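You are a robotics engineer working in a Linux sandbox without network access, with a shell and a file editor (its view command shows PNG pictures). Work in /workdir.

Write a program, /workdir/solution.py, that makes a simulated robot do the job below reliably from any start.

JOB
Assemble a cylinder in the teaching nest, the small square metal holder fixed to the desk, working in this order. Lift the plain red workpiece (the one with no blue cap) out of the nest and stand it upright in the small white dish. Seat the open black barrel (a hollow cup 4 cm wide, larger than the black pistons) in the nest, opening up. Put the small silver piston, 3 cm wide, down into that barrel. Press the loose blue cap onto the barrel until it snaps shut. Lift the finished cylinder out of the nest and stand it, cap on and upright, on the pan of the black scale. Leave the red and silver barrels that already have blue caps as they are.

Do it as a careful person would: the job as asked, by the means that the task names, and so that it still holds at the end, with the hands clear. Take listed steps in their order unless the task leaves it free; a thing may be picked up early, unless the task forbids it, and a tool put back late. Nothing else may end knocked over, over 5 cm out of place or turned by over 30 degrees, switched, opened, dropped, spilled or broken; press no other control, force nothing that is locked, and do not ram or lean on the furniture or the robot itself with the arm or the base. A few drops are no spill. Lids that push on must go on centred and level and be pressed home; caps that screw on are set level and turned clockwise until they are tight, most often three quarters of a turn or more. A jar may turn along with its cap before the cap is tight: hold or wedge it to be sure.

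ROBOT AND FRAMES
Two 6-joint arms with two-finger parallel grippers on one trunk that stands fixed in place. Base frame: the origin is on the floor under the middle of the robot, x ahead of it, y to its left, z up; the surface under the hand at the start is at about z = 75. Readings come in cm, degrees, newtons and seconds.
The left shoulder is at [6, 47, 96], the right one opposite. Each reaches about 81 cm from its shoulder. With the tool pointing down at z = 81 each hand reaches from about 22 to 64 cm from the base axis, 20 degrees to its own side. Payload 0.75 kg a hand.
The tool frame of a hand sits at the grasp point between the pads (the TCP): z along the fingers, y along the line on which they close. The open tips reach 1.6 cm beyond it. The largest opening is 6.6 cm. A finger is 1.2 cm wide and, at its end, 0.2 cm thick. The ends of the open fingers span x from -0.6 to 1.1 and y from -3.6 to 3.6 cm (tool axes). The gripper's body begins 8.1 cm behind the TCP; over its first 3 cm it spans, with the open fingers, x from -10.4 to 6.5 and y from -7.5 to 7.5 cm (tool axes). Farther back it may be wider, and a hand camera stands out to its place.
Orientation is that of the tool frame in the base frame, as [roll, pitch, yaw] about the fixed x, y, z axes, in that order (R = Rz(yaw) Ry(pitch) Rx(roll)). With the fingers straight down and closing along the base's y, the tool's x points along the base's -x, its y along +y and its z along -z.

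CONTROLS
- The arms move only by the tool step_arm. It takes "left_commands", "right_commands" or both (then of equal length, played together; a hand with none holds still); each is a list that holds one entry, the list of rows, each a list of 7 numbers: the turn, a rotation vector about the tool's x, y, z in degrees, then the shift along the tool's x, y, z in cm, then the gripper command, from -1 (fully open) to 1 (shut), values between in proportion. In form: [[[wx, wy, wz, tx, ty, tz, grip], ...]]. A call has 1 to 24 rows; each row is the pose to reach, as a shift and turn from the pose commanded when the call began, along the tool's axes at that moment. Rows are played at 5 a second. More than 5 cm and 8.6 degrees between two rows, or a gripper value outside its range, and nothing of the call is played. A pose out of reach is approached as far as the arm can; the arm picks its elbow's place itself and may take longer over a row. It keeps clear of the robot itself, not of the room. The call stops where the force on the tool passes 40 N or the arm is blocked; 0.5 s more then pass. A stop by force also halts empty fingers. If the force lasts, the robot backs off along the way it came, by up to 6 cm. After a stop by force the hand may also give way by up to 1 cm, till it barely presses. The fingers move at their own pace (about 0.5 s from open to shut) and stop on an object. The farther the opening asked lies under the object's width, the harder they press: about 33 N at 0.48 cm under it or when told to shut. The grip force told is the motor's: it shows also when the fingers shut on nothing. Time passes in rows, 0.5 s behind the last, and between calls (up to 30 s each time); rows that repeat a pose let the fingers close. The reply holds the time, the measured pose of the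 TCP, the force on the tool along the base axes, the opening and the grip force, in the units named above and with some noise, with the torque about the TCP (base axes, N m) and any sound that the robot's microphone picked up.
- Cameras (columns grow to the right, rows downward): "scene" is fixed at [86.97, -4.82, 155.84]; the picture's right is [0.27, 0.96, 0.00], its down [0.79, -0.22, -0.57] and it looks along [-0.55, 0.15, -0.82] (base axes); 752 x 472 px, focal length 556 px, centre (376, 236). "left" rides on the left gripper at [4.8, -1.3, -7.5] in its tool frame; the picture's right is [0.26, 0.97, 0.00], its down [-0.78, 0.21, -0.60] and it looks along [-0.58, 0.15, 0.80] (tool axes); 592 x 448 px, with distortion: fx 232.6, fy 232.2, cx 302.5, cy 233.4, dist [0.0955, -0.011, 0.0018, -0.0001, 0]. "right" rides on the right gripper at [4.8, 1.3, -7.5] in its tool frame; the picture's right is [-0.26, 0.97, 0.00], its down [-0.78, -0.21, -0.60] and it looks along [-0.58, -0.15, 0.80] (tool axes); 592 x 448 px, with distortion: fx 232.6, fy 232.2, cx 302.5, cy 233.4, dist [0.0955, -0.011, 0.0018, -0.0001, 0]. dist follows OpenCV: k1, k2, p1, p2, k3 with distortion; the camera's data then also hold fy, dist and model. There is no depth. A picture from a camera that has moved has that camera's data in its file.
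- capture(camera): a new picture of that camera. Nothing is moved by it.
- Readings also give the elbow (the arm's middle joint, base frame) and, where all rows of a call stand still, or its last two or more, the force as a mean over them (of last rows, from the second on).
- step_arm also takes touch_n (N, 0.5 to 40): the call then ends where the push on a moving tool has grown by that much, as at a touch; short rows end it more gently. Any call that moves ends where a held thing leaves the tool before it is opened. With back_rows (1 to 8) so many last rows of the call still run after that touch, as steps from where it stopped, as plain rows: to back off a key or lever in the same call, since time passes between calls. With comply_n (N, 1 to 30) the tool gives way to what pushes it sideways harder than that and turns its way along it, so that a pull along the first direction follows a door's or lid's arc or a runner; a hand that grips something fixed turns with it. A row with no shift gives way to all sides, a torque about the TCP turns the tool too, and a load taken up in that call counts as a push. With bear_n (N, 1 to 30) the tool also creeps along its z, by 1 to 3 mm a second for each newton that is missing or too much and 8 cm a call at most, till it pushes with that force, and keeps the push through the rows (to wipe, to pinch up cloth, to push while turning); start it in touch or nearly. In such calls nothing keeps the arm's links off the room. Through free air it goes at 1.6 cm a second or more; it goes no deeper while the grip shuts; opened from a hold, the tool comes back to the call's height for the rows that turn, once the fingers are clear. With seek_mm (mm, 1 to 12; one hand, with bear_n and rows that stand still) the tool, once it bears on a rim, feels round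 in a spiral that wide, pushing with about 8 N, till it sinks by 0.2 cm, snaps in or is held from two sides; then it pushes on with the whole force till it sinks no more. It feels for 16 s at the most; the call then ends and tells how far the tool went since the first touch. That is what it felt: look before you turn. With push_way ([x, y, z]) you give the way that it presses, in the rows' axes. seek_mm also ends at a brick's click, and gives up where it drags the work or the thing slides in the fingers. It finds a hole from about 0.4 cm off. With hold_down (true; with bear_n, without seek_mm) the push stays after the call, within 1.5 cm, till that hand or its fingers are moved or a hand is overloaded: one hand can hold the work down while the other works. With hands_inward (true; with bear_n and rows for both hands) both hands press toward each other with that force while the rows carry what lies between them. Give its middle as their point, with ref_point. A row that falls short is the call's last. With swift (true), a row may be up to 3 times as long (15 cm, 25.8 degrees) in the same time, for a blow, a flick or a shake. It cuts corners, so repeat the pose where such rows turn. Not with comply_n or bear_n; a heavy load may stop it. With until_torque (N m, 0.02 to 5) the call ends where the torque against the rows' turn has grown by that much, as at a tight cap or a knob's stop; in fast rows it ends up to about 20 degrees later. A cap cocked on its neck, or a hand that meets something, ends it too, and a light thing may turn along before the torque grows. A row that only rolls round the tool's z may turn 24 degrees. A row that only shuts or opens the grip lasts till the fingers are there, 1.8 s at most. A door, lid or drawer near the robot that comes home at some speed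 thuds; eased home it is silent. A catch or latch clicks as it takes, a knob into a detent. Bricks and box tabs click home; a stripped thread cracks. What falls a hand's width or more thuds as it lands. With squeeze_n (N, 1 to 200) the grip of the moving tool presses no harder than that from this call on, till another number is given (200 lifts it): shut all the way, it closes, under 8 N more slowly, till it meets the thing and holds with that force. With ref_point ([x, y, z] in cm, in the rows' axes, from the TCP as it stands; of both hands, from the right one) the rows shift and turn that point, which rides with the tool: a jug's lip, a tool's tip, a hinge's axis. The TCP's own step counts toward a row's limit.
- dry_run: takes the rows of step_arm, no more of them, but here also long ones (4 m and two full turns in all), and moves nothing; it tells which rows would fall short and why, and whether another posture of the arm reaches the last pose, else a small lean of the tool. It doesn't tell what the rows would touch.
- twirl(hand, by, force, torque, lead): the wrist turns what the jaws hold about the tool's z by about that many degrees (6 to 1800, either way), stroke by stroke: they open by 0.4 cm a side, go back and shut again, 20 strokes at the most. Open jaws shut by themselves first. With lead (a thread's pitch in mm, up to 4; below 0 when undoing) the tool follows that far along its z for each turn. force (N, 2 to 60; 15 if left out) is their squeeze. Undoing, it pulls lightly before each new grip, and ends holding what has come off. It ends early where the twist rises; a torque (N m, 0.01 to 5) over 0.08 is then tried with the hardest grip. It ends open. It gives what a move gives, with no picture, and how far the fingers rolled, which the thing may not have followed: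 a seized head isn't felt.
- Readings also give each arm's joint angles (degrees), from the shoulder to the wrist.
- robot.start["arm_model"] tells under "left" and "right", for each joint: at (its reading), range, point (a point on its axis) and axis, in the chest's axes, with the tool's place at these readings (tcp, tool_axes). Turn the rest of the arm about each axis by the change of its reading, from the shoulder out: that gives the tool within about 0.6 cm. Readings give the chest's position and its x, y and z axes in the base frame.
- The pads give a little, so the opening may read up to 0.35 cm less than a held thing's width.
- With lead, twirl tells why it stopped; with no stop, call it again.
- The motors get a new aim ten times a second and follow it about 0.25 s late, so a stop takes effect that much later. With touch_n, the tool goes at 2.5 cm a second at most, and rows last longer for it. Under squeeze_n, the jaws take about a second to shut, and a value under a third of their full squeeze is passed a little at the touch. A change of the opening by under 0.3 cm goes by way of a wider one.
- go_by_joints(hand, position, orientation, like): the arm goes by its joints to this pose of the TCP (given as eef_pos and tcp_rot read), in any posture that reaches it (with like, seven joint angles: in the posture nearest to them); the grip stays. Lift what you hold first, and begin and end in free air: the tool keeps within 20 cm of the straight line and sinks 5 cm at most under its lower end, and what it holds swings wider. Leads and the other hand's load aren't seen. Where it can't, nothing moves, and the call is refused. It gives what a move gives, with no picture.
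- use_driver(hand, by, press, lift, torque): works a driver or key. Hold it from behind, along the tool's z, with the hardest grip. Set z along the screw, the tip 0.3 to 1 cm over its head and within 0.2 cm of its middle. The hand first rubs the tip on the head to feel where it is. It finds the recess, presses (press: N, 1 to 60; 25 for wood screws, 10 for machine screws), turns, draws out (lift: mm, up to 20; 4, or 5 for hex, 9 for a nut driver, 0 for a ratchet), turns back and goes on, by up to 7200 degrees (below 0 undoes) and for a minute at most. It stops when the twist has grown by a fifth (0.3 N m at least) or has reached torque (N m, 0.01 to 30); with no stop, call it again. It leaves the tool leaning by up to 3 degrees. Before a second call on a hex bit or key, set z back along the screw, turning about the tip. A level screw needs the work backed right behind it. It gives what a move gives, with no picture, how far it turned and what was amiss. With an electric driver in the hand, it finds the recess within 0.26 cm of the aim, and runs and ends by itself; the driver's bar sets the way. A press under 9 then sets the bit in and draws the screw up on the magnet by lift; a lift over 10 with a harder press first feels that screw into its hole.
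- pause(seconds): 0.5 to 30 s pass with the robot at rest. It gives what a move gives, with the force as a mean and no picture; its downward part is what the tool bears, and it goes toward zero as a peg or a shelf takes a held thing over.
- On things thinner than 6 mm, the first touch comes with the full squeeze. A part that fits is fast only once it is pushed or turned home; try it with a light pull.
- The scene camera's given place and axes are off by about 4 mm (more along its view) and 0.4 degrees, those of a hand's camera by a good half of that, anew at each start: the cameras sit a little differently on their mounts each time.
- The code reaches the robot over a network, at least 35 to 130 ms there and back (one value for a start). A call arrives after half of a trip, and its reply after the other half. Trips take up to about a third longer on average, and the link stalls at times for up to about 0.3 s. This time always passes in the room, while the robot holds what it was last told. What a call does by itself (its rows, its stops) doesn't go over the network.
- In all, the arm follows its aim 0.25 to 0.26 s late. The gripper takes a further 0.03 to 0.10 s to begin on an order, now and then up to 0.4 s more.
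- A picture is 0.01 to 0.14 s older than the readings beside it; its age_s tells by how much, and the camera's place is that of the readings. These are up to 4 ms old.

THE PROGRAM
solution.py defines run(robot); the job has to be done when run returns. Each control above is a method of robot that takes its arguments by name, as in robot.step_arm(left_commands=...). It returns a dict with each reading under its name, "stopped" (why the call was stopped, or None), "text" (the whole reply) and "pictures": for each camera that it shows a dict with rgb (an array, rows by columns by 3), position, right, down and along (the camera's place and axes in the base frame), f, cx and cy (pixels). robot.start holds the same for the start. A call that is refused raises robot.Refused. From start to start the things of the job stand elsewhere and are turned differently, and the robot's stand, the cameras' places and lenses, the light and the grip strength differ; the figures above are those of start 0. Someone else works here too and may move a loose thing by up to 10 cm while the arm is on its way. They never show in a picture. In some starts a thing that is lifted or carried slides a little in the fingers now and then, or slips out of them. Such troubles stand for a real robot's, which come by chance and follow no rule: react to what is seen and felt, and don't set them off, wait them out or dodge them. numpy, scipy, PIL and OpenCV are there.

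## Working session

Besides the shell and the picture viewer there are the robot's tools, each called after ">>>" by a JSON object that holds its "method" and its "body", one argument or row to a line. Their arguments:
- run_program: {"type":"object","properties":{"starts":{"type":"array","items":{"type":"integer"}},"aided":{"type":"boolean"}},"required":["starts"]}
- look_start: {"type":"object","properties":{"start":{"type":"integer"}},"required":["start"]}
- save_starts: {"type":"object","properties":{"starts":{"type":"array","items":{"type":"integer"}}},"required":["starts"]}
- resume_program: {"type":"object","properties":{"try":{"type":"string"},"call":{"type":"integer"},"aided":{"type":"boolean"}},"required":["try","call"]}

Start 0 reads:
clock: 0.0
left_eef_pos: [32.73, 13.53, 100.98]
left_tcp_rot: [179.4, -0.5, 179.9]
left_ft_force: [0.5, 0.1, 0.6]
left_wrist_torque: [0.02, -0.01, 0.01]
left_finger_gap: 6.6
left_gripper_force: 0.1
left_joint angles: [51.4, 14.4, 0.0, 80.7, 0.0, 85.7, 51.2]
left_elbow: [14.29, 36.71, 123.61]
right_eef_pos: [32.74, -13.44, 104.62]
right_tcp_rot: [-179.6, -0.5, -179.9]
right_ft_force: [0.3, -0.1, 0.4]
right_wrist_torque: [-0.01, -0.05, 0.0]
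right_finger_gap: 6.6
right_gripper_force: 0.0
right_joint angles: [51.4, 14.2, 0.0, 73.9, 0.1, 92.5, 51.2]
right_elbow: [14.19, -36.69, 123.58]
chest position: [0.01, -0.0, 96.01]
chest axes: [[1.0, -0.0002, 0.0], [0.0002, 1.0, 0.0], [0.0, 0.0, 1.0]]
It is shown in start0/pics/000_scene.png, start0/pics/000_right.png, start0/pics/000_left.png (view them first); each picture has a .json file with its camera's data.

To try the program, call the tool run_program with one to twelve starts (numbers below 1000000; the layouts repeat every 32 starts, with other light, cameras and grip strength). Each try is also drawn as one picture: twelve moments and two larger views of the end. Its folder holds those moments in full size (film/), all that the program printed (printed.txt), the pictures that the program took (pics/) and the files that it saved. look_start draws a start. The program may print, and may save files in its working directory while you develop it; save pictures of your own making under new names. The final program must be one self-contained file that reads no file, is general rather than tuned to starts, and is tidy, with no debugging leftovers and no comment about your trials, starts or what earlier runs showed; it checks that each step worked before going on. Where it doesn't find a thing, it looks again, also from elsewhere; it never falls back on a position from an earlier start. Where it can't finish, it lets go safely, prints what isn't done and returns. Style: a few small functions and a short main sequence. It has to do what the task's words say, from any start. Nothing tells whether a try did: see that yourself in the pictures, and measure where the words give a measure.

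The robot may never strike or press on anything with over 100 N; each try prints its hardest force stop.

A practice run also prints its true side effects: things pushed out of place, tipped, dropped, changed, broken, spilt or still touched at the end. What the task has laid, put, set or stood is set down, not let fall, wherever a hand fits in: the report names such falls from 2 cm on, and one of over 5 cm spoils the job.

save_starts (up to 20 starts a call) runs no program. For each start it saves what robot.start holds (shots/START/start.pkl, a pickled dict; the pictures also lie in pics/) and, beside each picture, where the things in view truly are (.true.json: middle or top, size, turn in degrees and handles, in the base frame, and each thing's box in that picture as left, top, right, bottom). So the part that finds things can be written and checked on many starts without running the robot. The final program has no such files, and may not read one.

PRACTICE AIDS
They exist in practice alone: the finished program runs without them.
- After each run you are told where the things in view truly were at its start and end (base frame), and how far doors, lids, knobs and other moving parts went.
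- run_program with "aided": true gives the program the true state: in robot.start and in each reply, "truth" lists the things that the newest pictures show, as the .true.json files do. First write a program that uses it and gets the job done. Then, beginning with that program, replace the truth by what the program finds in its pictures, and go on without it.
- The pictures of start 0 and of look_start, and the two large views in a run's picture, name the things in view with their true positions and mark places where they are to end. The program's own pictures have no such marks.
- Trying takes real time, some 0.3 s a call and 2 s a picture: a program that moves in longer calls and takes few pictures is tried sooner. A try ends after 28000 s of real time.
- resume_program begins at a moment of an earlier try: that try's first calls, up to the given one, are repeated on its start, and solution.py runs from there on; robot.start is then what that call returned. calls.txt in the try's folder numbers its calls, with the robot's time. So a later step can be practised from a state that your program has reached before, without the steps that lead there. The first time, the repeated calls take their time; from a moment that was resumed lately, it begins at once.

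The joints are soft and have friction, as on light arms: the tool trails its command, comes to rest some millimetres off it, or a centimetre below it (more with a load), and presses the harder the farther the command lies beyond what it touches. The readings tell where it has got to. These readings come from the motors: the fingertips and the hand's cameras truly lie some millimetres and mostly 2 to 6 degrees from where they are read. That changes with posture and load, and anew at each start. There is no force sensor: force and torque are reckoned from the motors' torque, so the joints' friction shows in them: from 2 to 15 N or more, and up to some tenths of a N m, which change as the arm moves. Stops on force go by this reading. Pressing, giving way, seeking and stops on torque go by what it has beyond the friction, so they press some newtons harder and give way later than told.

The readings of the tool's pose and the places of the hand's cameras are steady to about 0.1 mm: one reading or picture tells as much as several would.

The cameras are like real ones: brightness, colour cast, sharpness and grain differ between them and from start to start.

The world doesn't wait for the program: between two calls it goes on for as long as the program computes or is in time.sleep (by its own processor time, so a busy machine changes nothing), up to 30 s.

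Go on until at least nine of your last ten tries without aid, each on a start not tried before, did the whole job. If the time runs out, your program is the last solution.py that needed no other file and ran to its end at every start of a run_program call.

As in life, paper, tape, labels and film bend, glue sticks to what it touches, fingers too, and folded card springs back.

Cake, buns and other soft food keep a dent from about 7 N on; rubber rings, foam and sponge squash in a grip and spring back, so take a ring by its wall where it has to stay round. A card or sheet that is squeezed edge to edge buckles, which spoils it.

```bash
cd /workdir && ls -laR . | head -50 && cat start0/pics/*.json
```

```text
.:
total 16
drwxr-xr-x  4 agent agent 4096 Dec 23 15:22 .
drwxr-xr-x 22 root  root  4096 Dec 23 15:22 ..
drwxr-xr-x  2 agent agent 4096 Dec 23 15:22 pics
drwxr-xr-x  3 agent agent 4096 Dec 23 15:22 start0

./pics:
total 8
drwxr-xr-x 2 agent agent 4096 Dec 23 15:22 .
drwxr-xr-x 4 agent agent 4096 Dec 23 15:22 ..

./start0:
total 12
drwxr-xr-x 3 agent agent 4096 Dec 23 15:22 .
drwxr-xr-x 4 agent agent 4096 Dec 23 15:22 ..
drwxr-xr-x 2 agent agent 4096 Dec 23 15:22 pics

./start0/pics:
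total 1276
drwxr-xr-x 2 agent agent   4096 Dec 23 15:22 .
drwxr-xr-x 3 agent agent   4096 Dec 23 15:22 ..
-rw-r--r-- 1 agent agent    274 Jan  1  1970 000_left.json
-rw-r--r-- 1 agent agent 356310 Jan  1  1970 000_left.png
-rw-r--r-- 1 agent agent    276 Jan  1  1970 000_right.json
-rw-r--r-- 1 agent agent 368615 Jan  1  1970 000_right.png
-rw-r--r-- 1 agent agent    194 Jan  1  1970 000_scene.json
-rw-r--r-- 1 agent agent 558860 Jan  1  1970 000_scene.png
{"position": [27.93, 12.12, 108.52], "right": [-0.2559, 0.9666, 0.0127], "down": [0.7817, 0.1992, 0.5911], "along": [0.5688, 0.1611, -0.8065], "f": 232.6, "cx": 302.5, "cy": 233.4, "fy": 232.2, "dist": [0.0955, -0.011, 0.0018, -0.0001, 0], "model": "radial", "age_s": 0.122}{"position": [28.07, -12.18, 112.16], "right": [0.2531, 0.9674, -0.0091], "down": [0.7819, -0.199, 0.5909], "along": [0.5698, -0.1566, -0.8067], "f": 232.6, "cx": 302.5, "cy": 233.4, "fy": 232.2, "dist": [0.0955, -0.011, 0.0018, -0.0001, 0], "model": "radial", "age_s": 0.116}{"position": [86.97, -4.82, 155.84], "right": [0.2695, 0.963, 0.0], "down": [0.7914, -0.2214, -0.5697], "along": [-0.5487, 0.1535, -0.8218], "f": 555.7, "cx": 376.0, "cy": 236.0, "age_s": 0.111}
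```

View /workdir/start0/pics/000_scene.png

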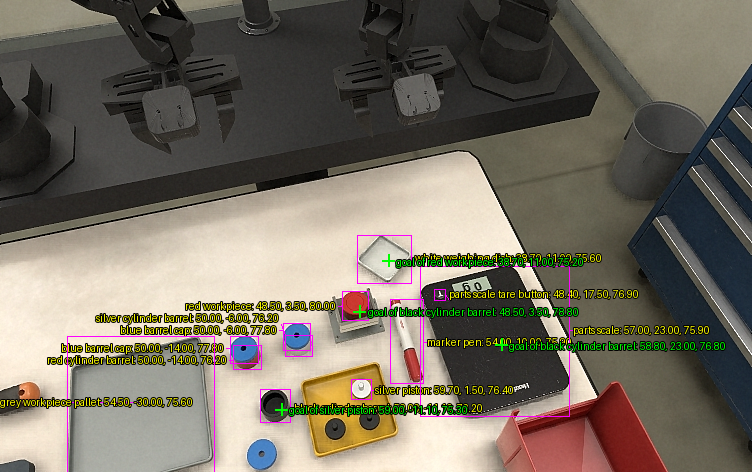

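View /workdir/start0/pics/000_right.png

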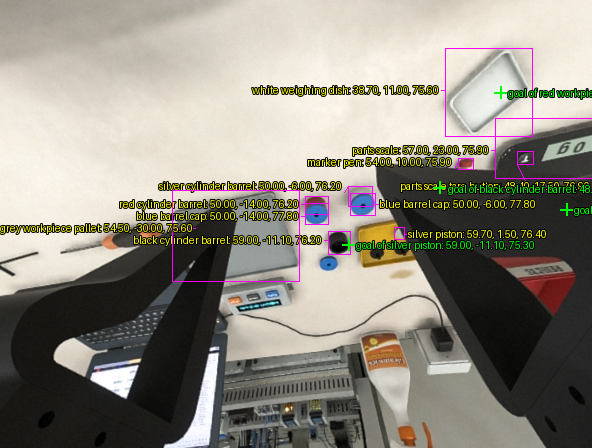

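View /workdir/start0/pics/000_left.png

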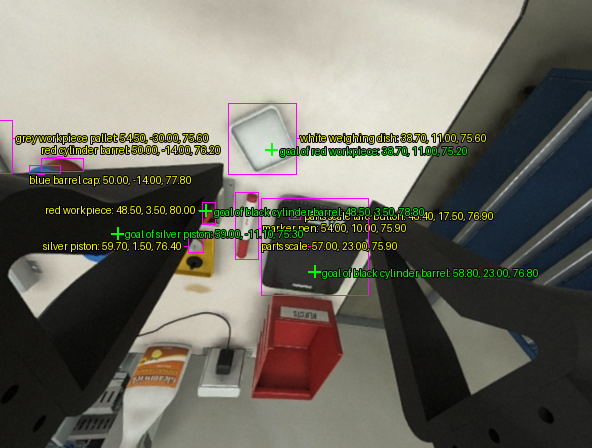

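>>> {"method": "save_starts", "body": {
  "starts": [0,1,2,3,4,5,6,7,8,9,10,11,12,13,14,15,16,17,18,19]
}}

```text
shots/0: start.pkl, pics/000_scene.true.json, pics/000_right.true.json, pics/000_left.true.json
shots/1: start.pkl, pics/000_scene.true.json, pics/000_right.true.json, pics/000_left.true.json
shots/2: start.pkl, pics/000_scene.true.json, pics/000_right.true.json, pics/000_left.true.json
shots/3: start.pkl, pics/000_scene.true.json, pics/000_right.true.json, pics/000_left.true.json
shots/4: start.pkl, pics/000_scene.true.json, pics/000_right.true.json, pics/000_left.true.json
shots/5: start.pkl, pics/000_scene.true.json, pics/000_right.true.json, pics/000_left.true.json
shots/6: start.pkl, pics/000_scene.true.json, pics/000_right.true.json, pics/000_left.true.json
shots/7: start.pkl, pics/000_scene.true.json, pics/000_right.true.json, pics/000_left.true.json
shots/8: start.pkl, pics/000_scene.true.json, pics/000_right.true.json, pics/000_left.true.json
shots/9: start.pkl, pics/000_scene.true.json, pics/000_right.true.json, pics/000_left.true.json
shots/10: start.pkl, pics/000_scene.true.json, pics/000_right.true.json, pics/000_left.true.json
shots/11: start.pkl, pics/000_scene.true.json, pics/000_right.true.json, pics/000_left.true.json
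shots/12: start.pkl, pics/000_scene.true.json, pics/000_right.true.json, pics/000_left.true.json
shots/13: start.pkl, pics/000_scene.true.json, pics/000_right.true.json, pics/000_left.true.json
shots/14: start.pkl, pics/000_scene.true.json, pics/000_right.true.json, pics/000_left.true.json
shots/15: start.pkl, pics/000_scene.true.json, pics/000_right.true.json, pics/000_left.true.json
shots/16: start.pkl, pics/000_scene.true.json, pics/000_right.true.json, pics/000_left.true.json
shots/17: start.pkl, pics/000_scene.true.json, pics/000_right.true.json, pics/000_left.true.json
shots/18: start.pkl, pics/000_scene.true.json, pics/000_right.true.json, pics/000_left.true.json
shots/19: start.pkl, pics/000_scene.true.json, pics/000_right.true.json, pics/000_left.true.json
```

```bash
cd /workdir && ls -R shots/0 && cat shots/0/pics/000_scene.true.json && python3 -c "
import pickle
d=pickle.load(open('shots/0/start.pkl','rb'))
for k,v in d.items():
    if k=='pictures':
        for c,p in v.items(): print(c,{a:(b if a!='rgb' else b.shape) for a,b in p.items()})
    else: print(k,':',v)
"; nproc; free -g; python3 -c "import cv2, scipy, numpy; print(cv2.__version__, scipy.__version__, numpy.__version__)"; pip list 2>/dev/null
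```

```text
shots/0:
pics
start.pkl

shots/0/pics:
000_left.json
000_left.png
000_left.true.json
000_right.json
000_right.png
000_right.true.json
000_scene.json
000_scene.png
000_scene.true.json
{"time_s": 0.0, "things": [{"name": "red workpiece", "centre": [48.5, 3.5, 80.0], "size": [4.0, 4.0, 2.5], "yaw": -90.0, "tilt": 0, "foot_top_z": [78.8, 81.3], "box": [342, 291, 368, 320]}, {"name": "white weighing dish", "top": [38.7, 11.0, 75.2], "size": [5.8, 5.8], "yaw": -53.0}, {"name": "black cylinder barrel", "centre": [59.0, -11.1, 76.2], "size": [4.0, 4.0, 2.5], "yaw": -79.0, "tilt": 0, "foot_top_z": [75.0, 77.5], "box": [260, 389, 290, 422]}, {"name": "teaching nest on the desk", "top": [48.5, 3.5, 78.8], "size": [4.6, 4.6], "yaw": -90.0}, {"name": "silver piston", "centre": [59.7, 1.5, 76.4], "size": [3.0, 3.0, 2.0], "yaw": -90.0, "tilt": 0, "foot_top_z": [75.4, 77.4], "box": [351, 379, 371, 399]}, {"name": "black cylinder barrel", "top": [59.0, -11.1, 75.3], "size": [3.0, 3.0], "yaw": -79.0}, {"name": "parts scale pan", "top": [58.8, 23.0, 76.8], "size": [14.6, 14.0], "yaw": -90.0}, {"name": "white weighing dish", "centre": [38.7, 11.0, 75.6], "size": [7.0, 7.0, 1.2], "yaw": -53.0, "tilt": 0, "foot_top_z": [75.0, 76.2], "box": [357, 235, 411, 283]}, {"name": "parts scale tare button", "centre": [48.4, 17.5, 76.9], "handles": [[48.4, 17.5, 77.1]], "moves": "slides", "axis": [0.0, 0.0, -1.0], "now": -0.0, "shut_open": [0.0, 0.2], "box": [434, 289, 445, 300]}, {"name": "blue barrel cap", "centre": [50.0, -14.0, 77.8], "size": [3.9, 3.9, 1.1], "yaw": -90.0, "tilt": 0, "foot_top_z": [77.2, 78.3], "box": [230, 336, 258, 363]}, {"name": "blue barrel cap", "centre": [50.0, -6.0, 77.8], "size": [3.9, 3.9, 1.1], "yaw": -90.0, "tilt": 0, "foot_top_z": [77.2, 78.3], "box": [283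, 323, 310, 350]}, {"name": "marker pen", "centre": [54.0, 10.0, 75.9], "size": [13.5, 2.0, 1.8], "yaw": -2.0, "tilt": 0, "foot_top_z": [75.0, 76.8], "box": [390, 299, 423, 383]}, {"name": "red cylinder barrel", "centre": [50.0, -14.0, 76.2], "size": [4.0, 4.0, 2.5], "yaw": -90.0, "tilt": 0, "foot_top_z": [75.0, 77.5], "box": [233, 345, 261, 369]}, {"name": "silver cylinder barrel", "centre": [50.0, -6.0, 76.2], "size": [4.0, 4.0, 2.5], "yaw": -90.0, "tilt": 0, "foot_top_z": [75.0, 77.5], "box": [285, 335, 312, 356]}, {"name": "parts scale", "centre": [57.0, 23.0, 75.9], "size": [17.0, 22.0, 1.8], "yaw": -90.0, "tilt": 0, "foot_top_z": [75.0, 76.8], "box": [420, 266, 569, 416]}, {"name": "grey workpiece pallet", "centre": [54.5, -30.0, 75.6], "size": [19.0, 19.0, 1.2], "yaw": -90.0, "tilt": 0, "foot_top_z": [75.0, 76.2], "box": [67, 336, 214, 472]}]}stopped : None
text : clock: 0.0
left_eef_pos: [32.73, 13.53, 100.98]
left_tcp_rot: [179.4, -0.5, 179.9]
left_ft_force: [0.5, 0.1, 0.6]
left_wrist_torque: [0.02, -0.01, 0.01]
left_finger_gap: 6.6
left_gripper_force: 0.1
left_joint angles: [51.4, 14.4, 0.0, 80.7, 0.0, 85.7, 51.2]
left_elbow: [14.29, 36.71, 123.61]
right_eef_pos: [32.74, -13.44, 104.62]
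right_tcp_rot: [-179.6, -0.5, -179.9]
right_ft_force: [0.3, -0.1, 0.4]
right_wrist_torque: [-0.01, -0.05, 0.0]
right_finger_gap: 6.6
right_gripper_force: 0.0
right_joint angles: [51.4, 14.2, 0.0, 73.9, 0.1, 92.5, 51.2]
right_elbow: [14.19, -36.69, 123.58]
chest position: [0.01, -0.0, 96.01]
chest axes: [[1.0, -0.0002, 0.0], [0.0002, 1.0, 0.0], [0.0, 0.0, 1.0]]
clock : 0.0
left_eef_pos : [32.73, 13.53, 100.98]
left_tcp_rot : [179.4, -0.5, 179.9]
left_ft_force : [0.5, 0.1, 0.6]
left_wrist_torque : [0.02, -0.01, 0.01]
left_finger_gap : 6.6
left_gripper_force : 0.1
left_joint angles : [51.4, 14.4, 0.0, 80.7, 0.0, 85.7, 51.2]
left_elbow : [14.29, 36.71, 123.61]
right_eef_pos : [32.74, -13.44, 104.62]
right_tcp_rot : [-179.6, -0.5, -179.9]
right_ft_force : [0.3, -0.1, 0.4]
right_wrist_torque : [-0.01, -0.05, 0.0]
right_finger_gap : 6.6
right_gripper_force : 0.0
right_joint angles : [51.4, 14.2, 0.0, 73.9, 0.1, 92.5, 51.2]
right_elbow : [14.19, -36.69, 123.58]
chest position : [0.01, -0.0, 96.01]
chest axes : [[1.0, -0.0002, 0.0], [0.0002, 1.0, 0.0], [0.0, 0.0, 1.0]]
scene {'position': array([ 86.97,  -4.82, 155.84]), 'right': array([0.2695, 0.963 , 0.    ]), 'down': array([ 0.7914, -0.2214, -0.5697]), 'along': array([-0.5487,  0.1535, -0.8218]), 'f': 555.7, 'cx': 376.0, 'cy': 236.0, 'age_s': 0.111, 'rgb': (472, 752, 3)}
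right {'position': array([ 28.07, -12.18, 112.16]), 'right': array([ 0.2531,  0.9674, -0.0091]), 'down': array([ 0.7819, -0.199 ,  0.5909]), 'along': array([ 0.5698, -0.1566, -0.8067]), 'f': 232.6, 'cx': 302.5, 'cy': 233.4, 'fy': 232.2, 'dist': array([ 0.0955, -0.011 ,  0.0018, -0.0001,  0.    ]), 'model': 'radial', 'age_s': 0.116, 'rgb': (448, 592, 3)}
left {'position': array([ 27.93,  12.12, 108.52]), 'right': array([-0.2559,  0.9666,  0.0127]), 'down': array([0.7817, 0.1992, 0.5911]), 'along': array([ 0.5688,  0.1611, -0.8065]), 'f': 232.6, 'cx': 302.5, 'cy': 233.4, 'fy': 232.2, 'dist': array([ 0.0955, -0.011 ,  0.0018, -0.0001,  0.    ]), 'model': 'radial', 'age_s': 0.122, 'rgb': (448, 592, 3)}
arm_model : {'left': {'at': [51.38, 14.36, 0.0, 80.7, 0.03, 85.73, 51.25], 'range': [[-175.0, 175.0], [-104.0, 70.0], [0.0, 0.0], [2.0, 178.0], [-175.0, 175.0], [-105.0, 126.0], [-175.0, 175.0]], 'point': [[6.0, 47.0, -4.8], [6.0, 47.0, 0.0], [6.0, 47.0, 0.0], [14.24, 36.68, 27.59], [26.68, 21.12, 25.82], [32.9, 13.33, 24.94], [32.8, 13.44, 14.47]], 'axis': [[0.0, 0.0, -1.0], [0.7813, 0.6242, 0.0], [0.0, 0.0, 0.0], [0.7813, 0.6242, 0.0], [-0.6218, 0.7782, 0.0882], [0.7812, 0.6242, -0.0006], [0.0091, -0.0104, 0.9999]], 'slides': [False, False, False, False, False, False, False], 'tcp': [32.72, 13.54, 4.97], 'tool_axes': [[-1.0, 0.0014, 0.0083], [0.0015, 0.9999, 0.0104], [-0.0083, 0.0104, -0.9999]]}, 'right': {'at': [51.38, 14.24, 0.0, 73.92, 0.14, 92.48, 51.23], 'range': [[-175.0, 175.0], [-104.0, 70.0], [0.0, 0.0], [2.0, 178.0], [-175.0, 175.0], [-105.0, 126.0], [-175.0, 175.0]], 'point': [[6.0, -47.0, -4.81], [6.0, -47.0, 0.0], [6.0, -47.0, 0.0], [14.21, -36.73, 27.61], [26.69, -21.11, 28.26], [32.93, -13.3, 28.58], [32.83, -13.37, 18.1]], 'axis': [[0.0, 0.0, 1.0], [-0.7813,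 0.6242, 0.0], [0.0, 0.0, 0.0], [-0.7813, 0.6242, 0.0], [0.6239, 0.7808, 0.0322], [-0.7813, 0.6242, 0.0024], [-0.0088, -0.0071, -0.9999]], 'slides': [False, False, False, False, False, False, False], 'tcp': [32.76, -13.44, 8.61], 'tool_axes': [[-1.0, -0.0017, 0.008], [-0.0018, 1.0, -0.0071], [-0.008, -0.0071, -0.9999]]}}
2
               total        used        free      shared  buff/cache   available
Mem:               3           0           3           0           0           3
Swap:              0           0           0
4.12.0 1.16.1 2.3.5
```

```bash
cd /workdir && mkdir -p tmp && cat > tmp/mosaic.py <<'E'
import pickle,sys,cv2,numpy as np
def mos(ids,out,cam='scene',cols=2):
    ims=[]
    for i in ids:
        d=pickle.load(open(f'shots/{i}/start.pkl','rb'))
        im=d['pictures'][cam]['rgb'][:,:,::-1].copy()
        cv2.putText(im,str(i),(5,25),0,0.8,(0,255,255),2)
        ims.append(im)
    rows=[np.hstack(ims[k:k+cols]) for k in range(0,len(ims),cols)]
    cv2.imwrite(out,np.vstack(rows))
mos([0,1,2,3,4,5],'tmp/m0.png')
mos([6,7,8,9,10,11],'tmp/m1.png')
mos([12,13,14,15,16,17],'tmp/m2.png')
E
python3 tmp/mosaic.py
python3 - <<'E'
import json,pickle
for i in range(20):
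    seen={}
    for c in ['scene','left','right']:
        for t in json.load(open(f'/workdir/shots/{i}/pics/000_{c}.true.json'))['things']:
            p=t.get('centre') or t.get('top')
            seen[(t['name'],tuple(p))]=t.get('yaw')
    d=pickle.load(open(f'/workdir/shots/{i}/start.pkl','rb'))
    print(i,d['left_eef_pos'],d['right_eef_pos'],d['pictures']['scene']['position'],d['pictures']['scene']['f'],d['chest position'])
    print('   ','; '.join(f"{n} {p} {y}" for (n,p),y in sorted(seen.items())))
E
```

```text
0 [32.73, 13.53, 100.98] [32.74, -13.44, 104.62] [ 86.97  -4.82 155.84] 555.7 [0.01, -0.0, 96.01]
    black cylinder barrel (59.0, -11.1, 75.3) -79.0; black cylinder barrel (59.0, -11.1, 76.2) -79.0; blue barrel cap (50.0, -14.0, 77.8) -90.0; blue barrel cap (50.0, -6.0, 77.8) -90.0; grey workpiece pallet (54.5, -30.0, 75.6) -90.0; marker pen (54.0, 10.0, 75.9) -2.0; parts scale (57.0, 23.0, 75.9) -90.0; parts scale pan (58.8, 23.0, 76.8) -90.0; parts scale tare button (48.4, 17.5, 76.9) None; red cylinder barrel (50.0, -14.0, 76.2) -90.0; red workpiece (48.5, 3.5, 80.0) -90.0; silver cylinder barrel (50.0, -6.0, 76.2) -90.0; silver piston (59.7, 1.5, 76.4) -90.0; teaching nest on the desk (48.5, 3.5, 78.8) -90.0; white weighing dish (38.7, 11.0, 75.2) -53.0; white weighing dish (38.7, 11.0, 75.6) -53.0
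1 [27.94, 8.0, 108.76] [42.47, -31.69, 105.49] [ 26.05  58.38 136.78] 566.9 [-0.0, 0.0, 95.99]
    black cylinder barrel (56.9, -24.9, 75.3) 62.0; black cylinder barrel (56.9, -24.9, 76.2) 62.0; blue barrel cap (50.0, -24.0, 77.8) -90.0; blue barrel cap (50.0, -16.0, 77.8) -90.0; blue barrel cap (65.0, -24.0, 75.5) -90.0; feed key (68.9, -38.0, 78.4) None; grey workpiece pallet (54.5, -40.0, 75.6) -90.0; parts scale pan (58.8, 13.0, 76.8) -90.0; parts scale tare button (48.4, 7.5, 76.9) None; red cylinder barrel (50.0, -24.0, 76.2) -90.0; red workpiece (48.5, -6.5, 80.0) -90.0; silver cylinder barrel (50.0, -16.0, 76.2) -90.0; silver piston (59.7, -8.5, 76.4) -90.0; teaching nest on the desk (48.5, -6.5, 78.8) -90.0; white weighing dish (38.4, 1.1, 75.2) 78.0; white weighing dish (38.4, 1.1, 75.6) 78.0
2 [34.56, 7.46, 103.61] [36.29, -20.75, 103.54] [ 72.15 -37.99 158.8 ] 470.5 [-0.01, 0.0, 95.99]
    black cylinder barrel (56.8, -23.7, 75.3) -90.0; black cylinder barrel (56.8, -23.7, 76.2) -90.0; blue barrel cap (50.0, -24.0, 77.8) -90.0; blue barrel cap (50.0, -16.0, 77.8) -90.0; grey workpiece pallet (54.5, -40.0, 75.6) -90.0; marker pen (54.0, 0.0, 75.9) -2.0; parts scale (57.0, 13.0, 75.9) -90.0; parts scale pan (58.8, 13.0, 76.8) -90.0; parts scale tare button (48.4, 7.5, 76.9) None; red cylinder barrel (50.0, -24.0, 76.2) -90.0; red workpiece (47.5, -6.3, 80.0) 172.0; silver cylinder barrel (50.0, -16.0, 76.2) -90.0; silver piston (59.7, -8.5, 76.4) -90.0; teaching nest on the desk (48.5, -6.5, 78.8) -90.0; white weighing dish (29.4, 10.7, 75.2) 60.0; white weighing dish (29.4, 10.7, 75.6) 60.0
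3 [33.99, 10.1, 102.63] [30.84, -17.43, 107.69] [ 76.94  54.54 134.65] 577.5 [-0.02, -0.01, 95.99]
    black cylinder barrel (57.0, -25.1, 75.3) -18.0; black cylinder barrel (57.0, -25.1, 76.2) -18.0; blue barrel cap (50.0, -24.0, 77.8) -90.0; blue barrel cap (50.0, -16.0, 77.8) -90.0; marker pen (54.0, 0.0, 75.9) -2.0; parts scale (57.0, 13.0, 75.9) -90.0; parts scale pan (58.8, 13.0, 76.8) -90.0; parts scale tare button (48.4, 7.5, 76.9) None; red cylinder barrel (50.0, -24.0, 76.2) -90.0; red workpiece (48.5, -6.5, 80.0) -90.0; silver cylinder barrel (50.0, -16.0, 76.2) -90.0; silver piston (59.7, -8.5, 76.4) -90.0; teaching nest on the desk (48.5, -6.5, 78.8) -90.0; white weighing dish (28.7, 1.5, 75.2) 133.0; white weighing dish (28.7, 1.5, 75.6) 133.0; yellow piston tray (62.0, -11.0, 75.8) -90.0
4 [31.34, 16.56, 105.56] [28.26, -6.56, 106.66] [ 85.51  58.74 133.07] 593.1 [0.0, 0.01, 96.0]
    black cylinder barrel (57.9, -11.5, 75.3) -6.0; black cylinder barrel (57.9, -11.5, 76.2) -6.0; blue barrel cap (50.0, -14.0, 77.8) -90.0; blue barrel cap (50.0, -6.0, 77.8) -90.0; marker pen (54.0, 10.0, 75.9) -2.0; parts scale (57.0, 23.0, 75.9) -90.0; parts scale pan (58.8, 23.0, 76.8) -90.0; parts scale tare button (48.4, 17.5, 76.9) None; red cylinder barrel (50.0, -14.0, 76.2) -90.0; red workpiece (48.5, 3.5, 80.0) -90.0; silver cylinder barrel (50.0, -6.0, 76.2) -90.0; silver piston (59.7, 1.5, 76.4) -90.0; teaching nest on the desk (48.5, 3.5, 78.8) -90.0; white weighing dish (39.0, 24.8, 75.2) 142.0; white weighing dish (39.0, 24.8, 75.6) 142.0
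5 [32.84, 13.23, 101.62] [38.79, -26.78, 98.72] [ 85.34 -52.23 131.15] 595.4 [0.02, -0.0, 96.0]
    black cylinder barrel (56.8, -17.6, 75.3) -97.0; black cylinder barrel (56.8, -17.6, 76.2) -97.0; blue barrel cap (50.0, -19.0, 77.8) -90.0; blue barrel cap (50.0, -11.0, 77.8) -90.0; grey workpiece pallet (54.5, -35.0, 75.6) -90.0; marker pen (54.0, 5.0, 75.9) -2.0; parts scale (57.0, 18.0, 75.9) -90.0; parts scale pan (58.8, 18.0, 76.8) -90.0; parts scale tare button (48.4, 12.5, 76.9) None; red cylinder barrel (50.0, -19.0, 76.2) -90.0; red workpiece (48.5, -1.5, 80.0) -90.0; silver cylinder barrel (50.0, -11.0, 76.2) -90.0; silver piston (59.7, -3.5, 76.4) -90.0; teaching nest on the desk (48.5, -1.5, 78.8) -90.0; white weighing dish (32.9, 2.2, 75.2) -94.0; white weighing dish (32.9, 2.2, 75.6) -94.0
6 [28.34, 6.29, 105.76] [30.86, -17.45, 108.92] [ 67.24  62.16 134.29] 566.7 [-0.01, 0.01, 96.0]
    black cylinder barrel (63.8, -23.0, 75.3) -134.0; black cylinder barrel (63.8, -23.0, 76.2) -134.0; blue barrel cap (55.0, -24.0, 77.8) -90.0; blue barrel cap (55.0, -16.0, 77.8) -90.0; marker pen (59.0, 0.0, 75.9) -2.0; parts scale (62.0, 13.0, 75.9) -90.0; parts scale pan (63.8, 13.0, 76.8) -90.0; parts scale tare button (53.4, 7.5, 76.9) None; red cylinder barrel (55.0, -24.0, 76.2) -90.0; red workpiece (53.1, -6.2, 80.0) 115.0; silver cylinder barrel (55.0, -16.0, 76.2) -90.0; silver piston (64.7, -8.5, 76.4) -90.0; teaching nest on the desk (53.5, -6.5, 78.8) -90.0; white weighing dish (45.3, -6.7, 75.2) -111.0; white weighing dish (45.3, -6.7, 75.6) -111.0
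7 [32.72, 13.57, 101.45] [37.16, -19.11, 102.57] [ 84.95  41.93 146.86] 612.5 [-0.0, -0.01, 96.01]
    black cylinder barrel (56.6, -17.7, 75.3) 66.0; black cylinder barrel (56.6, -17.7, 76.2) 66.0; blue barrel cap (50.0, -19.0, 77.8) -90.0; blue barrel cap (50.0, -11.0, 77.8) -90.0; grey workpiece pallet (54.5, -35.0, 75.6) -90.0; marker pen (54.0, 5.0, 75.9) -2.0; parts scale (57.0, 18.0, 75.9) -90.0; parts scale pan (58.8, 18.0, 76.8) -90.0; parts scale tare button (48.4, 12.5, 76.9) None; red cylinder barrel (50.0, -19.0, 76.2) -90.0; red workpiece (47.9, -1.9, 80.0) 158.0; silver cylinder barrel (50.0, -11.0, 76.2) -90.0; silver piston (59.7, -3.5, 76.4) -90.0; teaching nest on the desk (48.5, -1.5, 78.8) -90.0; white weighing dish (31.3, 8.0, 75.2) -75.0; white weighing dish (31.3, 8.0, 75.6) -75.0
8 [33.68, 10.98, 100.68] [39.41, -27.7, 104.25] [ 90.42  28.81 144.89] 589.3 [0.01, -0.0, 95.99]
    black cylinder barrel (58.8, -23.0, 75.3) 23.0; black cylinder barrel (58.8, -23.0, 76.2) 23.0; blue barrel cap (50.0, -24.0, 77.8) -90.0; blue barrel cap (50.0, -16.0, 77.8) -90.0; grey workpiece pallet (54.5, -40.0, 75.6) -90.0; marker pen (54.0, 0.0, 75.9) -2.0; parts scale (57.0, 13.0, 75.9) -90.0; parts scale pan (58.8, 13.0, 76.8) -90.0; parts scale tare button (48.4, 7.5, 76.9) None; red cylinder barrel (50.0, -24.0, 76.2) -90.0; red workpiece (48.5, -6.5, 80.0) -90.0; silver cylinder barrel (50.0, -16.0, 76.2) -90.0; silver piston (59.7, -8.5, 76.4) -90.0; teaching nest on the desk (48.5, -6.5, 78.8) -90.0; white weighing dish (40.0, 7.6, 75.2) 102.0; white weighing dish (40.0, 7.6, 75.6) 102.0
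9 [34.14, 9.59, 104.52] [30.91, -17.29, 106.74] [ 83.17  48.7  150.9 ] 626.2 [-0.0, -0.01, 96.0]
    black cylinder barrel (66.5, -19.5, 75.3) 108.0; black cylinder barrel (66.5, -19.5, 76.2) 108.0; blue barrel cap (45.0, -19.0, 77.8) -90.0; blue barrel cap (45.0, -11.0, 77.8) -90.0; marker pen (49.0, 5.0, 75.9) -2.0; parts scale (52.0, 18.0, 75.9) -90.0; parts scale pan (53.8, 18.0, 76.8) -90.0; parts scale tare button (43.4, 12.5, 76.9) None; red cylinder barrel (45.0, -19.0, 76.2) -90.0; red workpiece (43.5, -1.5, 80.0) -90.0; silver cylinder barrel (45.0, -11.0, 76.2) -90.0; silver piston (54.7, -3.5, 76.4) -90.0; teaching nest on the desk (43.5, -1.5, 78.8) -90.0; white weighing dish (29.6, 6.7, 75.2) -127.0; white weighing dish (29.6, 6.7, 75.6) -127.0; yellow piston tray (57.0, -6.0, 75.8) -90.0
10 [32.73, 13.46, 98.66] [40.84, -21.32, 100.56] [ 84.3   76.2  165.22] 648.4 [-0.0, -0.0, 96.01]
    black cylinder barrel (58.5, -20.9, 75.3) -67.0; black cylinder barrel (58.5, -20.9, 76.2) -67.0; blue barrel cap (50.0, -24.0, 77.8) -90.0; blue barrel cap (50.0, -16.0, 77.8) -90.0; grey workpiece pallet (54.5, -40.0, 75.6) -90.0; marker pen (54.0, 0.0, 75.9) -2.0; parts scale (57.0, 13.0, 75.9) -90.0; parts scale pan (58.8, 13.0, 76.8) -90.0; parts scale tare button (48.4, 7.5, 76.9) None; red cylinder barrel (50.0, -24.0, 76.2) -90.0; red workpiece (48.5, -6.5, 80.0) -90.0; silver cylinder barrel (50.0, -16.0, 76.2) -90.0; silver piston (59.7, -8.5, 76.4) -90.0; teaching nest on the desk (48.5, -6.5, 78.8) -90.0; white weighing dish (34.9, 16.6, 75.2) 35.0; white weighing dish (34.9, 16.6, 75.6) 35.0
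11 [32.7, 13.6, 99.49] [26.43, -11.91, 107.41] [ 70.72 -49.62 145.16] 580.2 [-0.0, 0.0, 96.01]
    black cylinder barrel (55.6, -17.6, 75.3) -5.0; black cylinder barrel (55.6, -17.6, 76.2) -5.0; blue barrel cap (50.0, -19.0, 77.8) -90.0; blue barrel cap (50.0, -11.0, 77.8) -90.0; marker pen (54.0, 5.0, 75.9) -2.0; parts scale (57.0, 18.0, 75.9) -90.0; parts scale pan (58.8, 18.0, 76.8) -90.0; parts scale tare button (48.4, 12.5, 76.9) None; red cylinder barrel (50.0, -19.0, 76.2) -90.0; red workpiece (48.5, -1.5, 80.0) -90.0; silver cylinder barrel (50.0, -11.0, 76.2) -90.0; silver piston (59.7, -3.5, 76.4) -90.0; teaching nest on the desk (48.5, -1.5, 78.8) -90.0; white weighing dish (38.8, 13.4, 75.2) 175.0; white weighing dish (38.8, 13.4, 75.6) 175.0; yellow piston tray (62.0, -6.0, 75.8) -90.0
12 [34.09, 9.39, 99.65] [42.72, -29.83, 104.58] [ -9.47 -39.14 155.52] 648.4 [-0.01, 0.0, 96.0]
    black cylinder barrel (51.0, -18.6, 75.3) 73.0; black cylinder barrel (51.0, -18.6, 76.2) 73.0; blue barrel cap (45.0, -19.0, 77.8) -90.0; blue barrel cap (45.0, -11.0, 77.8) -90.0; grey workpiece pallet (49.5, -35.0, 75.6) -90.0; marker pen (49.0, 5.0, 75.9) -2.0; parts scale (52.0, 18.0, 75.9) -90.0; parts scale pan (53.8, 18.0, 76.8) -90.0; parts scale tare button (43.4, 12.5, 76.9) None; red cylinder barrel (45.0, -19.0, 76.2) -90.0; red workpiece (43.5, -1.5, 80.0) -90.0; silver cylinder barrel (45.0, -11.0, 76.2) -90.0; silver piston (54.7, -3.5, 76.4) -90.0; teaching nest on the desk (43.5, -1.5, 78.8) -90.0; white weighing dish (23.1, 1.2, 75.2) -161.0; white weighing dish (23.1, 1.2, 75.6) -161.0
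13 [34.14, 9.45, 98.92] [37.67, -18.18, 99.31] [101.46 -11.3  141.76] 548.4 [-0.01, 0.0, 96.02]
    black cylinder barrel (56.2, -18.0, 75.3) 8.0; black cylinder barrel (56.2, -18.0, 76.2) 8.0; blue barrel cap (50.0, -19.0, 77.8) -90.0; blue barrel cap (50.0, -11.0, 77.8) -90.0; grey workpiece pallet (54.5, -35.0, 75.6) -90.0; marker pen (54.0, 5.0, 75.9) -2.0; parts scale (57.0, 18.0, 75.9) -90.0; parts scale pan (58.8, 18.0, 76.8) -90.0; parts scale tare button (48.4, 12.5, 76.9) None; red cylinder barrel (50.0, -19.0, 76.2) -90.0; red workpiece (48.5, -1.5, 80.0) -90.0; silver cylinder barrel (50.0, -11.0, 76.2) -90.0; silver piston (59.7, -3.5, 76.4) -90.0; teaching nest on the desk (48.5, -1.5, 78.8) -90.0; white weighing dish (28.5, 2.6, 75.2) -29.0; white weighing dish (28.5, 2.6, 75.6) -29.0
14 [33.48, 11.64, 103.39] [31.0, -17.22, 108.59] [ 90.18  12.88 158.15] 534.9 [0.02, 0.01, 95.99]
    black cylinder barrel (61.9, -21.0, 75.3) 92.0; black cylinder barrel (61.9, -21.0, 76.2) 92.0; blue barrel cap (55.0, -24.0, 77.8) -90.0; blue barrel cap (55.0, -16.0, 77.8) -90.0; marker pen (59.0, 0.0, 75.9) -2.0; parts scale (62.0, 13.0, 75.9) -90.0; parts scale pan (63.8, 13.0, 76.8) -90.0; parts scale tare button (53.4, 7.5, 76.9) None; red cylinder barrel (55.0, -24.0, 76.2) -90.0; red workpiece (53.5, -6.5, 80.0) -90.0; silver cylinder barrel (55.0, -16.0, 76.2) -90.0; silver piston (64.7, -8.5, 76.4) -90.0; teaching nest on the desk (53.5, -6.5, 78.8) -90.0; white weighing dish (38.8, 0.7, 75.2) -31.0; white weighing dish (38.8, 0.7, 75.6) -31.0
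15 [26.62, 11.42, 107.84] [30.93, -17.25, 107.48] [100.02   4.06 138.8 ] 579.0 [0.01, 0.02, 96.02]
    black cylinder barrel (52.2, -18.4, 75.3) 161.0; black cylinder barrel (52.2, -18.4, 76.2) 161.0; blue barrel cap (45.0, -19.0, 77.8) -90.0; blue barrel cap (45.0, -11.0, 77.8) -90.0; grey workpiece pallet (49.5, -35.0, 75.6) -90.0; marker pen (49.0, 5.0, 75.9) -2.0; parts scale (52.0, 18.0, 75.9) -90.0; parts scale pan (53.8, 18.0, 76.8) -90.0; parts scale tare button (43.4, 12.5, 76.9) None; red cylinder barrel (45.0, -19.0, 76.2) -90.0; red workpiece (43.5, -1.5, 80.0) -90.0; silver cylinder barrel (45.0, -11.0, 76.2) -90.0; silver piston (54.7, -3.5, 76.4) -90.0; teaching nest on the desk (43.5, -1.5, 78.8) -90.0; white weighing dish (32.3, 17.1, 75.2) 138.0; white weighing dish (32.3, 17.1, 75.6) 138.0
16 [40.15, 11.52, 96.3] [31.44, -16.38, 105.77] [112.41  -4.16 146.54] 582.2 [-0.01, 0.0, 95.99]
    black cylinder barrel (72.1, -25.7, 75.3) 73.0; black cylinder barrel (72.1, -25.7, 76.2) 73.0; black piston (64.3, -8.5, 76.4) -90.0; blue barrel cap (50.0, -24.0, 77.8) -90.0; blue barrel cap (50.0, -16.0, 77.8) -90.0; marker pen (54.0, 0.0, 75.9) -2.0; parts scale (57.0, 13.0, 75.9) -90.0; parts scale pan (58.8, 13.0, 76.8) -90.0; parts scale tare button (48.4, 7.5, 76.9) None; red cylinder barrel (50.0, -24.0, 76.2) -90.0; red workpiece (48.5, -6.5, 80.0) -90.0; silver cylinder barrel (50.0, -16.0, 76.2) -90.0; silver piston (59.7, -8.5, 76.4) -90.0; teaching nest on the desk (48.5, -6.5, 78.8) -90.0; white weighing dish (34.6, 16.2, 75.2) -52.0; white weighing dish (34.6, 16.2, 75.6) -52.0
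17 [28.25, 6.62, 108.47] [34.86, -23.19, 106.2] [ 85.64 -61.13 142.68] 504.1 [-0.01, 0.01, 96.01]
    black cylinder barrel (70.4, -24.9, 75.3) -101.0; black cylinder barrel (70.4, -24.9, 76.2) -101.0; blue barrel cap (50.0, -19.0, 77.8) -90.0; blue barrel cap (50.0, -11.0, 77.8) -90.0; blue barrel cap (65.0, -19.0, 75.5) -90.0; grey workpiece pallet (54.5, -35.0, 75.6) -90.0; marker pen (54.0, 5.0, 75.9) -2.0; parts scale pan (58.8, 18.0, 76.8) -90.0; parts scale tare button (48.4, 12.5, 76.9) None; red cylinder barrel (50.0, -19.0, 76.2) -90.0; red workpiece (48.5, -1.5, 80.0) -90.0; silver cylinder barrel (50.0, -11.0, 76.2) -90.0; silver piston (59.7, -3.5, 76.4) -90.0; teaching nest on the desk (48.5, -1.5, 78.8) -90.0; white weighing dish (26.2, 11.9, 75.2) 77.0; white weighing dish (26.2, 11.9, 75.6) 77.0
18 [33.13, 12.48, 98.57] [32.96, -12.87, 101.05] [ 82.4  -30.59 152.6 ] 478.9 [0.02, 0.0, 96.01]
    black cylinder barrel (56.2, -16.7, 75.3) -25.0; black cylinder barrel (56.2, -16.7, 76.2) -25.0; blue barrel cap (50.0, -19.0, 77.8) -90.0; blue barrel cap (50.0, -11.0, 77.8) -90.0; marker pen (54.0, 5.0, 75.9) -2.0; parts scale (57.0, 18.0, 75.9) -90.0; parts scale pan (58.8, 18.0, 76.8) -90.0; parts scale tare button (48.4, 12.5, 76.9) None; red cylinder barrel (50.0, -19.0, 76.2) -90.0; red workpiece (48.5, -1.5, 80.0) -90.0; silver cylinder barrel (50.0, -11.0, 76.2) -90.0; silver piston (59.7, -3.5, 76.4) -90.0; teaching nest on the desk (48.5, -1.5, 78.8) -90.0; white weighing dish (35.5, 19.2, 75.2) 11.0; white weighing dish (35.5, 19.2, 75.6) 11.0; yellow piston tray (62.0, -6.0, 75.8) -90.0
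19 [32.57, 13.88, 102.96] [32.72, -13.5, 101.29] [ 79.94  11.31 160.17] 567.7 [0.0, -0.02, 96.01]
    black cylinder barrel (53.7, -15.1, 75.3) 65.0; black cylinder barrel (53.7, -15.1, 76.2) 65.0; blue barrel cap (45.0, -14.0, 77.8) -90.0; blue barrel cap (45.0, -6.0, 77.8) -90.0; grey workpiece pallet (49.5, -30.0, 75.6) -90.0; marker pen (49.0, 10.0, 75.9) -2.0; parts scale (52.0, 23.0, 75.9) -90.0; parts scale pan (53.8, 23.0, 76.8) -90.0; parts scale tare button (43.4, 17.5, 76.9) None; red cylinder barrel (45.0, -14.0, 76.2) -90.0; red workpiece (42.9, 4.0, 80.0) -164.0; silver cylinder barrel (45.0, -6.0, 76.2) -90.0; silver piston (54.7, 1.5, 76.4) -90.0; teaching nest on the desk (43.5, 3.5, 78.8) -90.0; white weighing dish (27.3, 15.0, 75.2) -43.0; white weighing dish (27.3, 15.0, 75.6) -43.0
```

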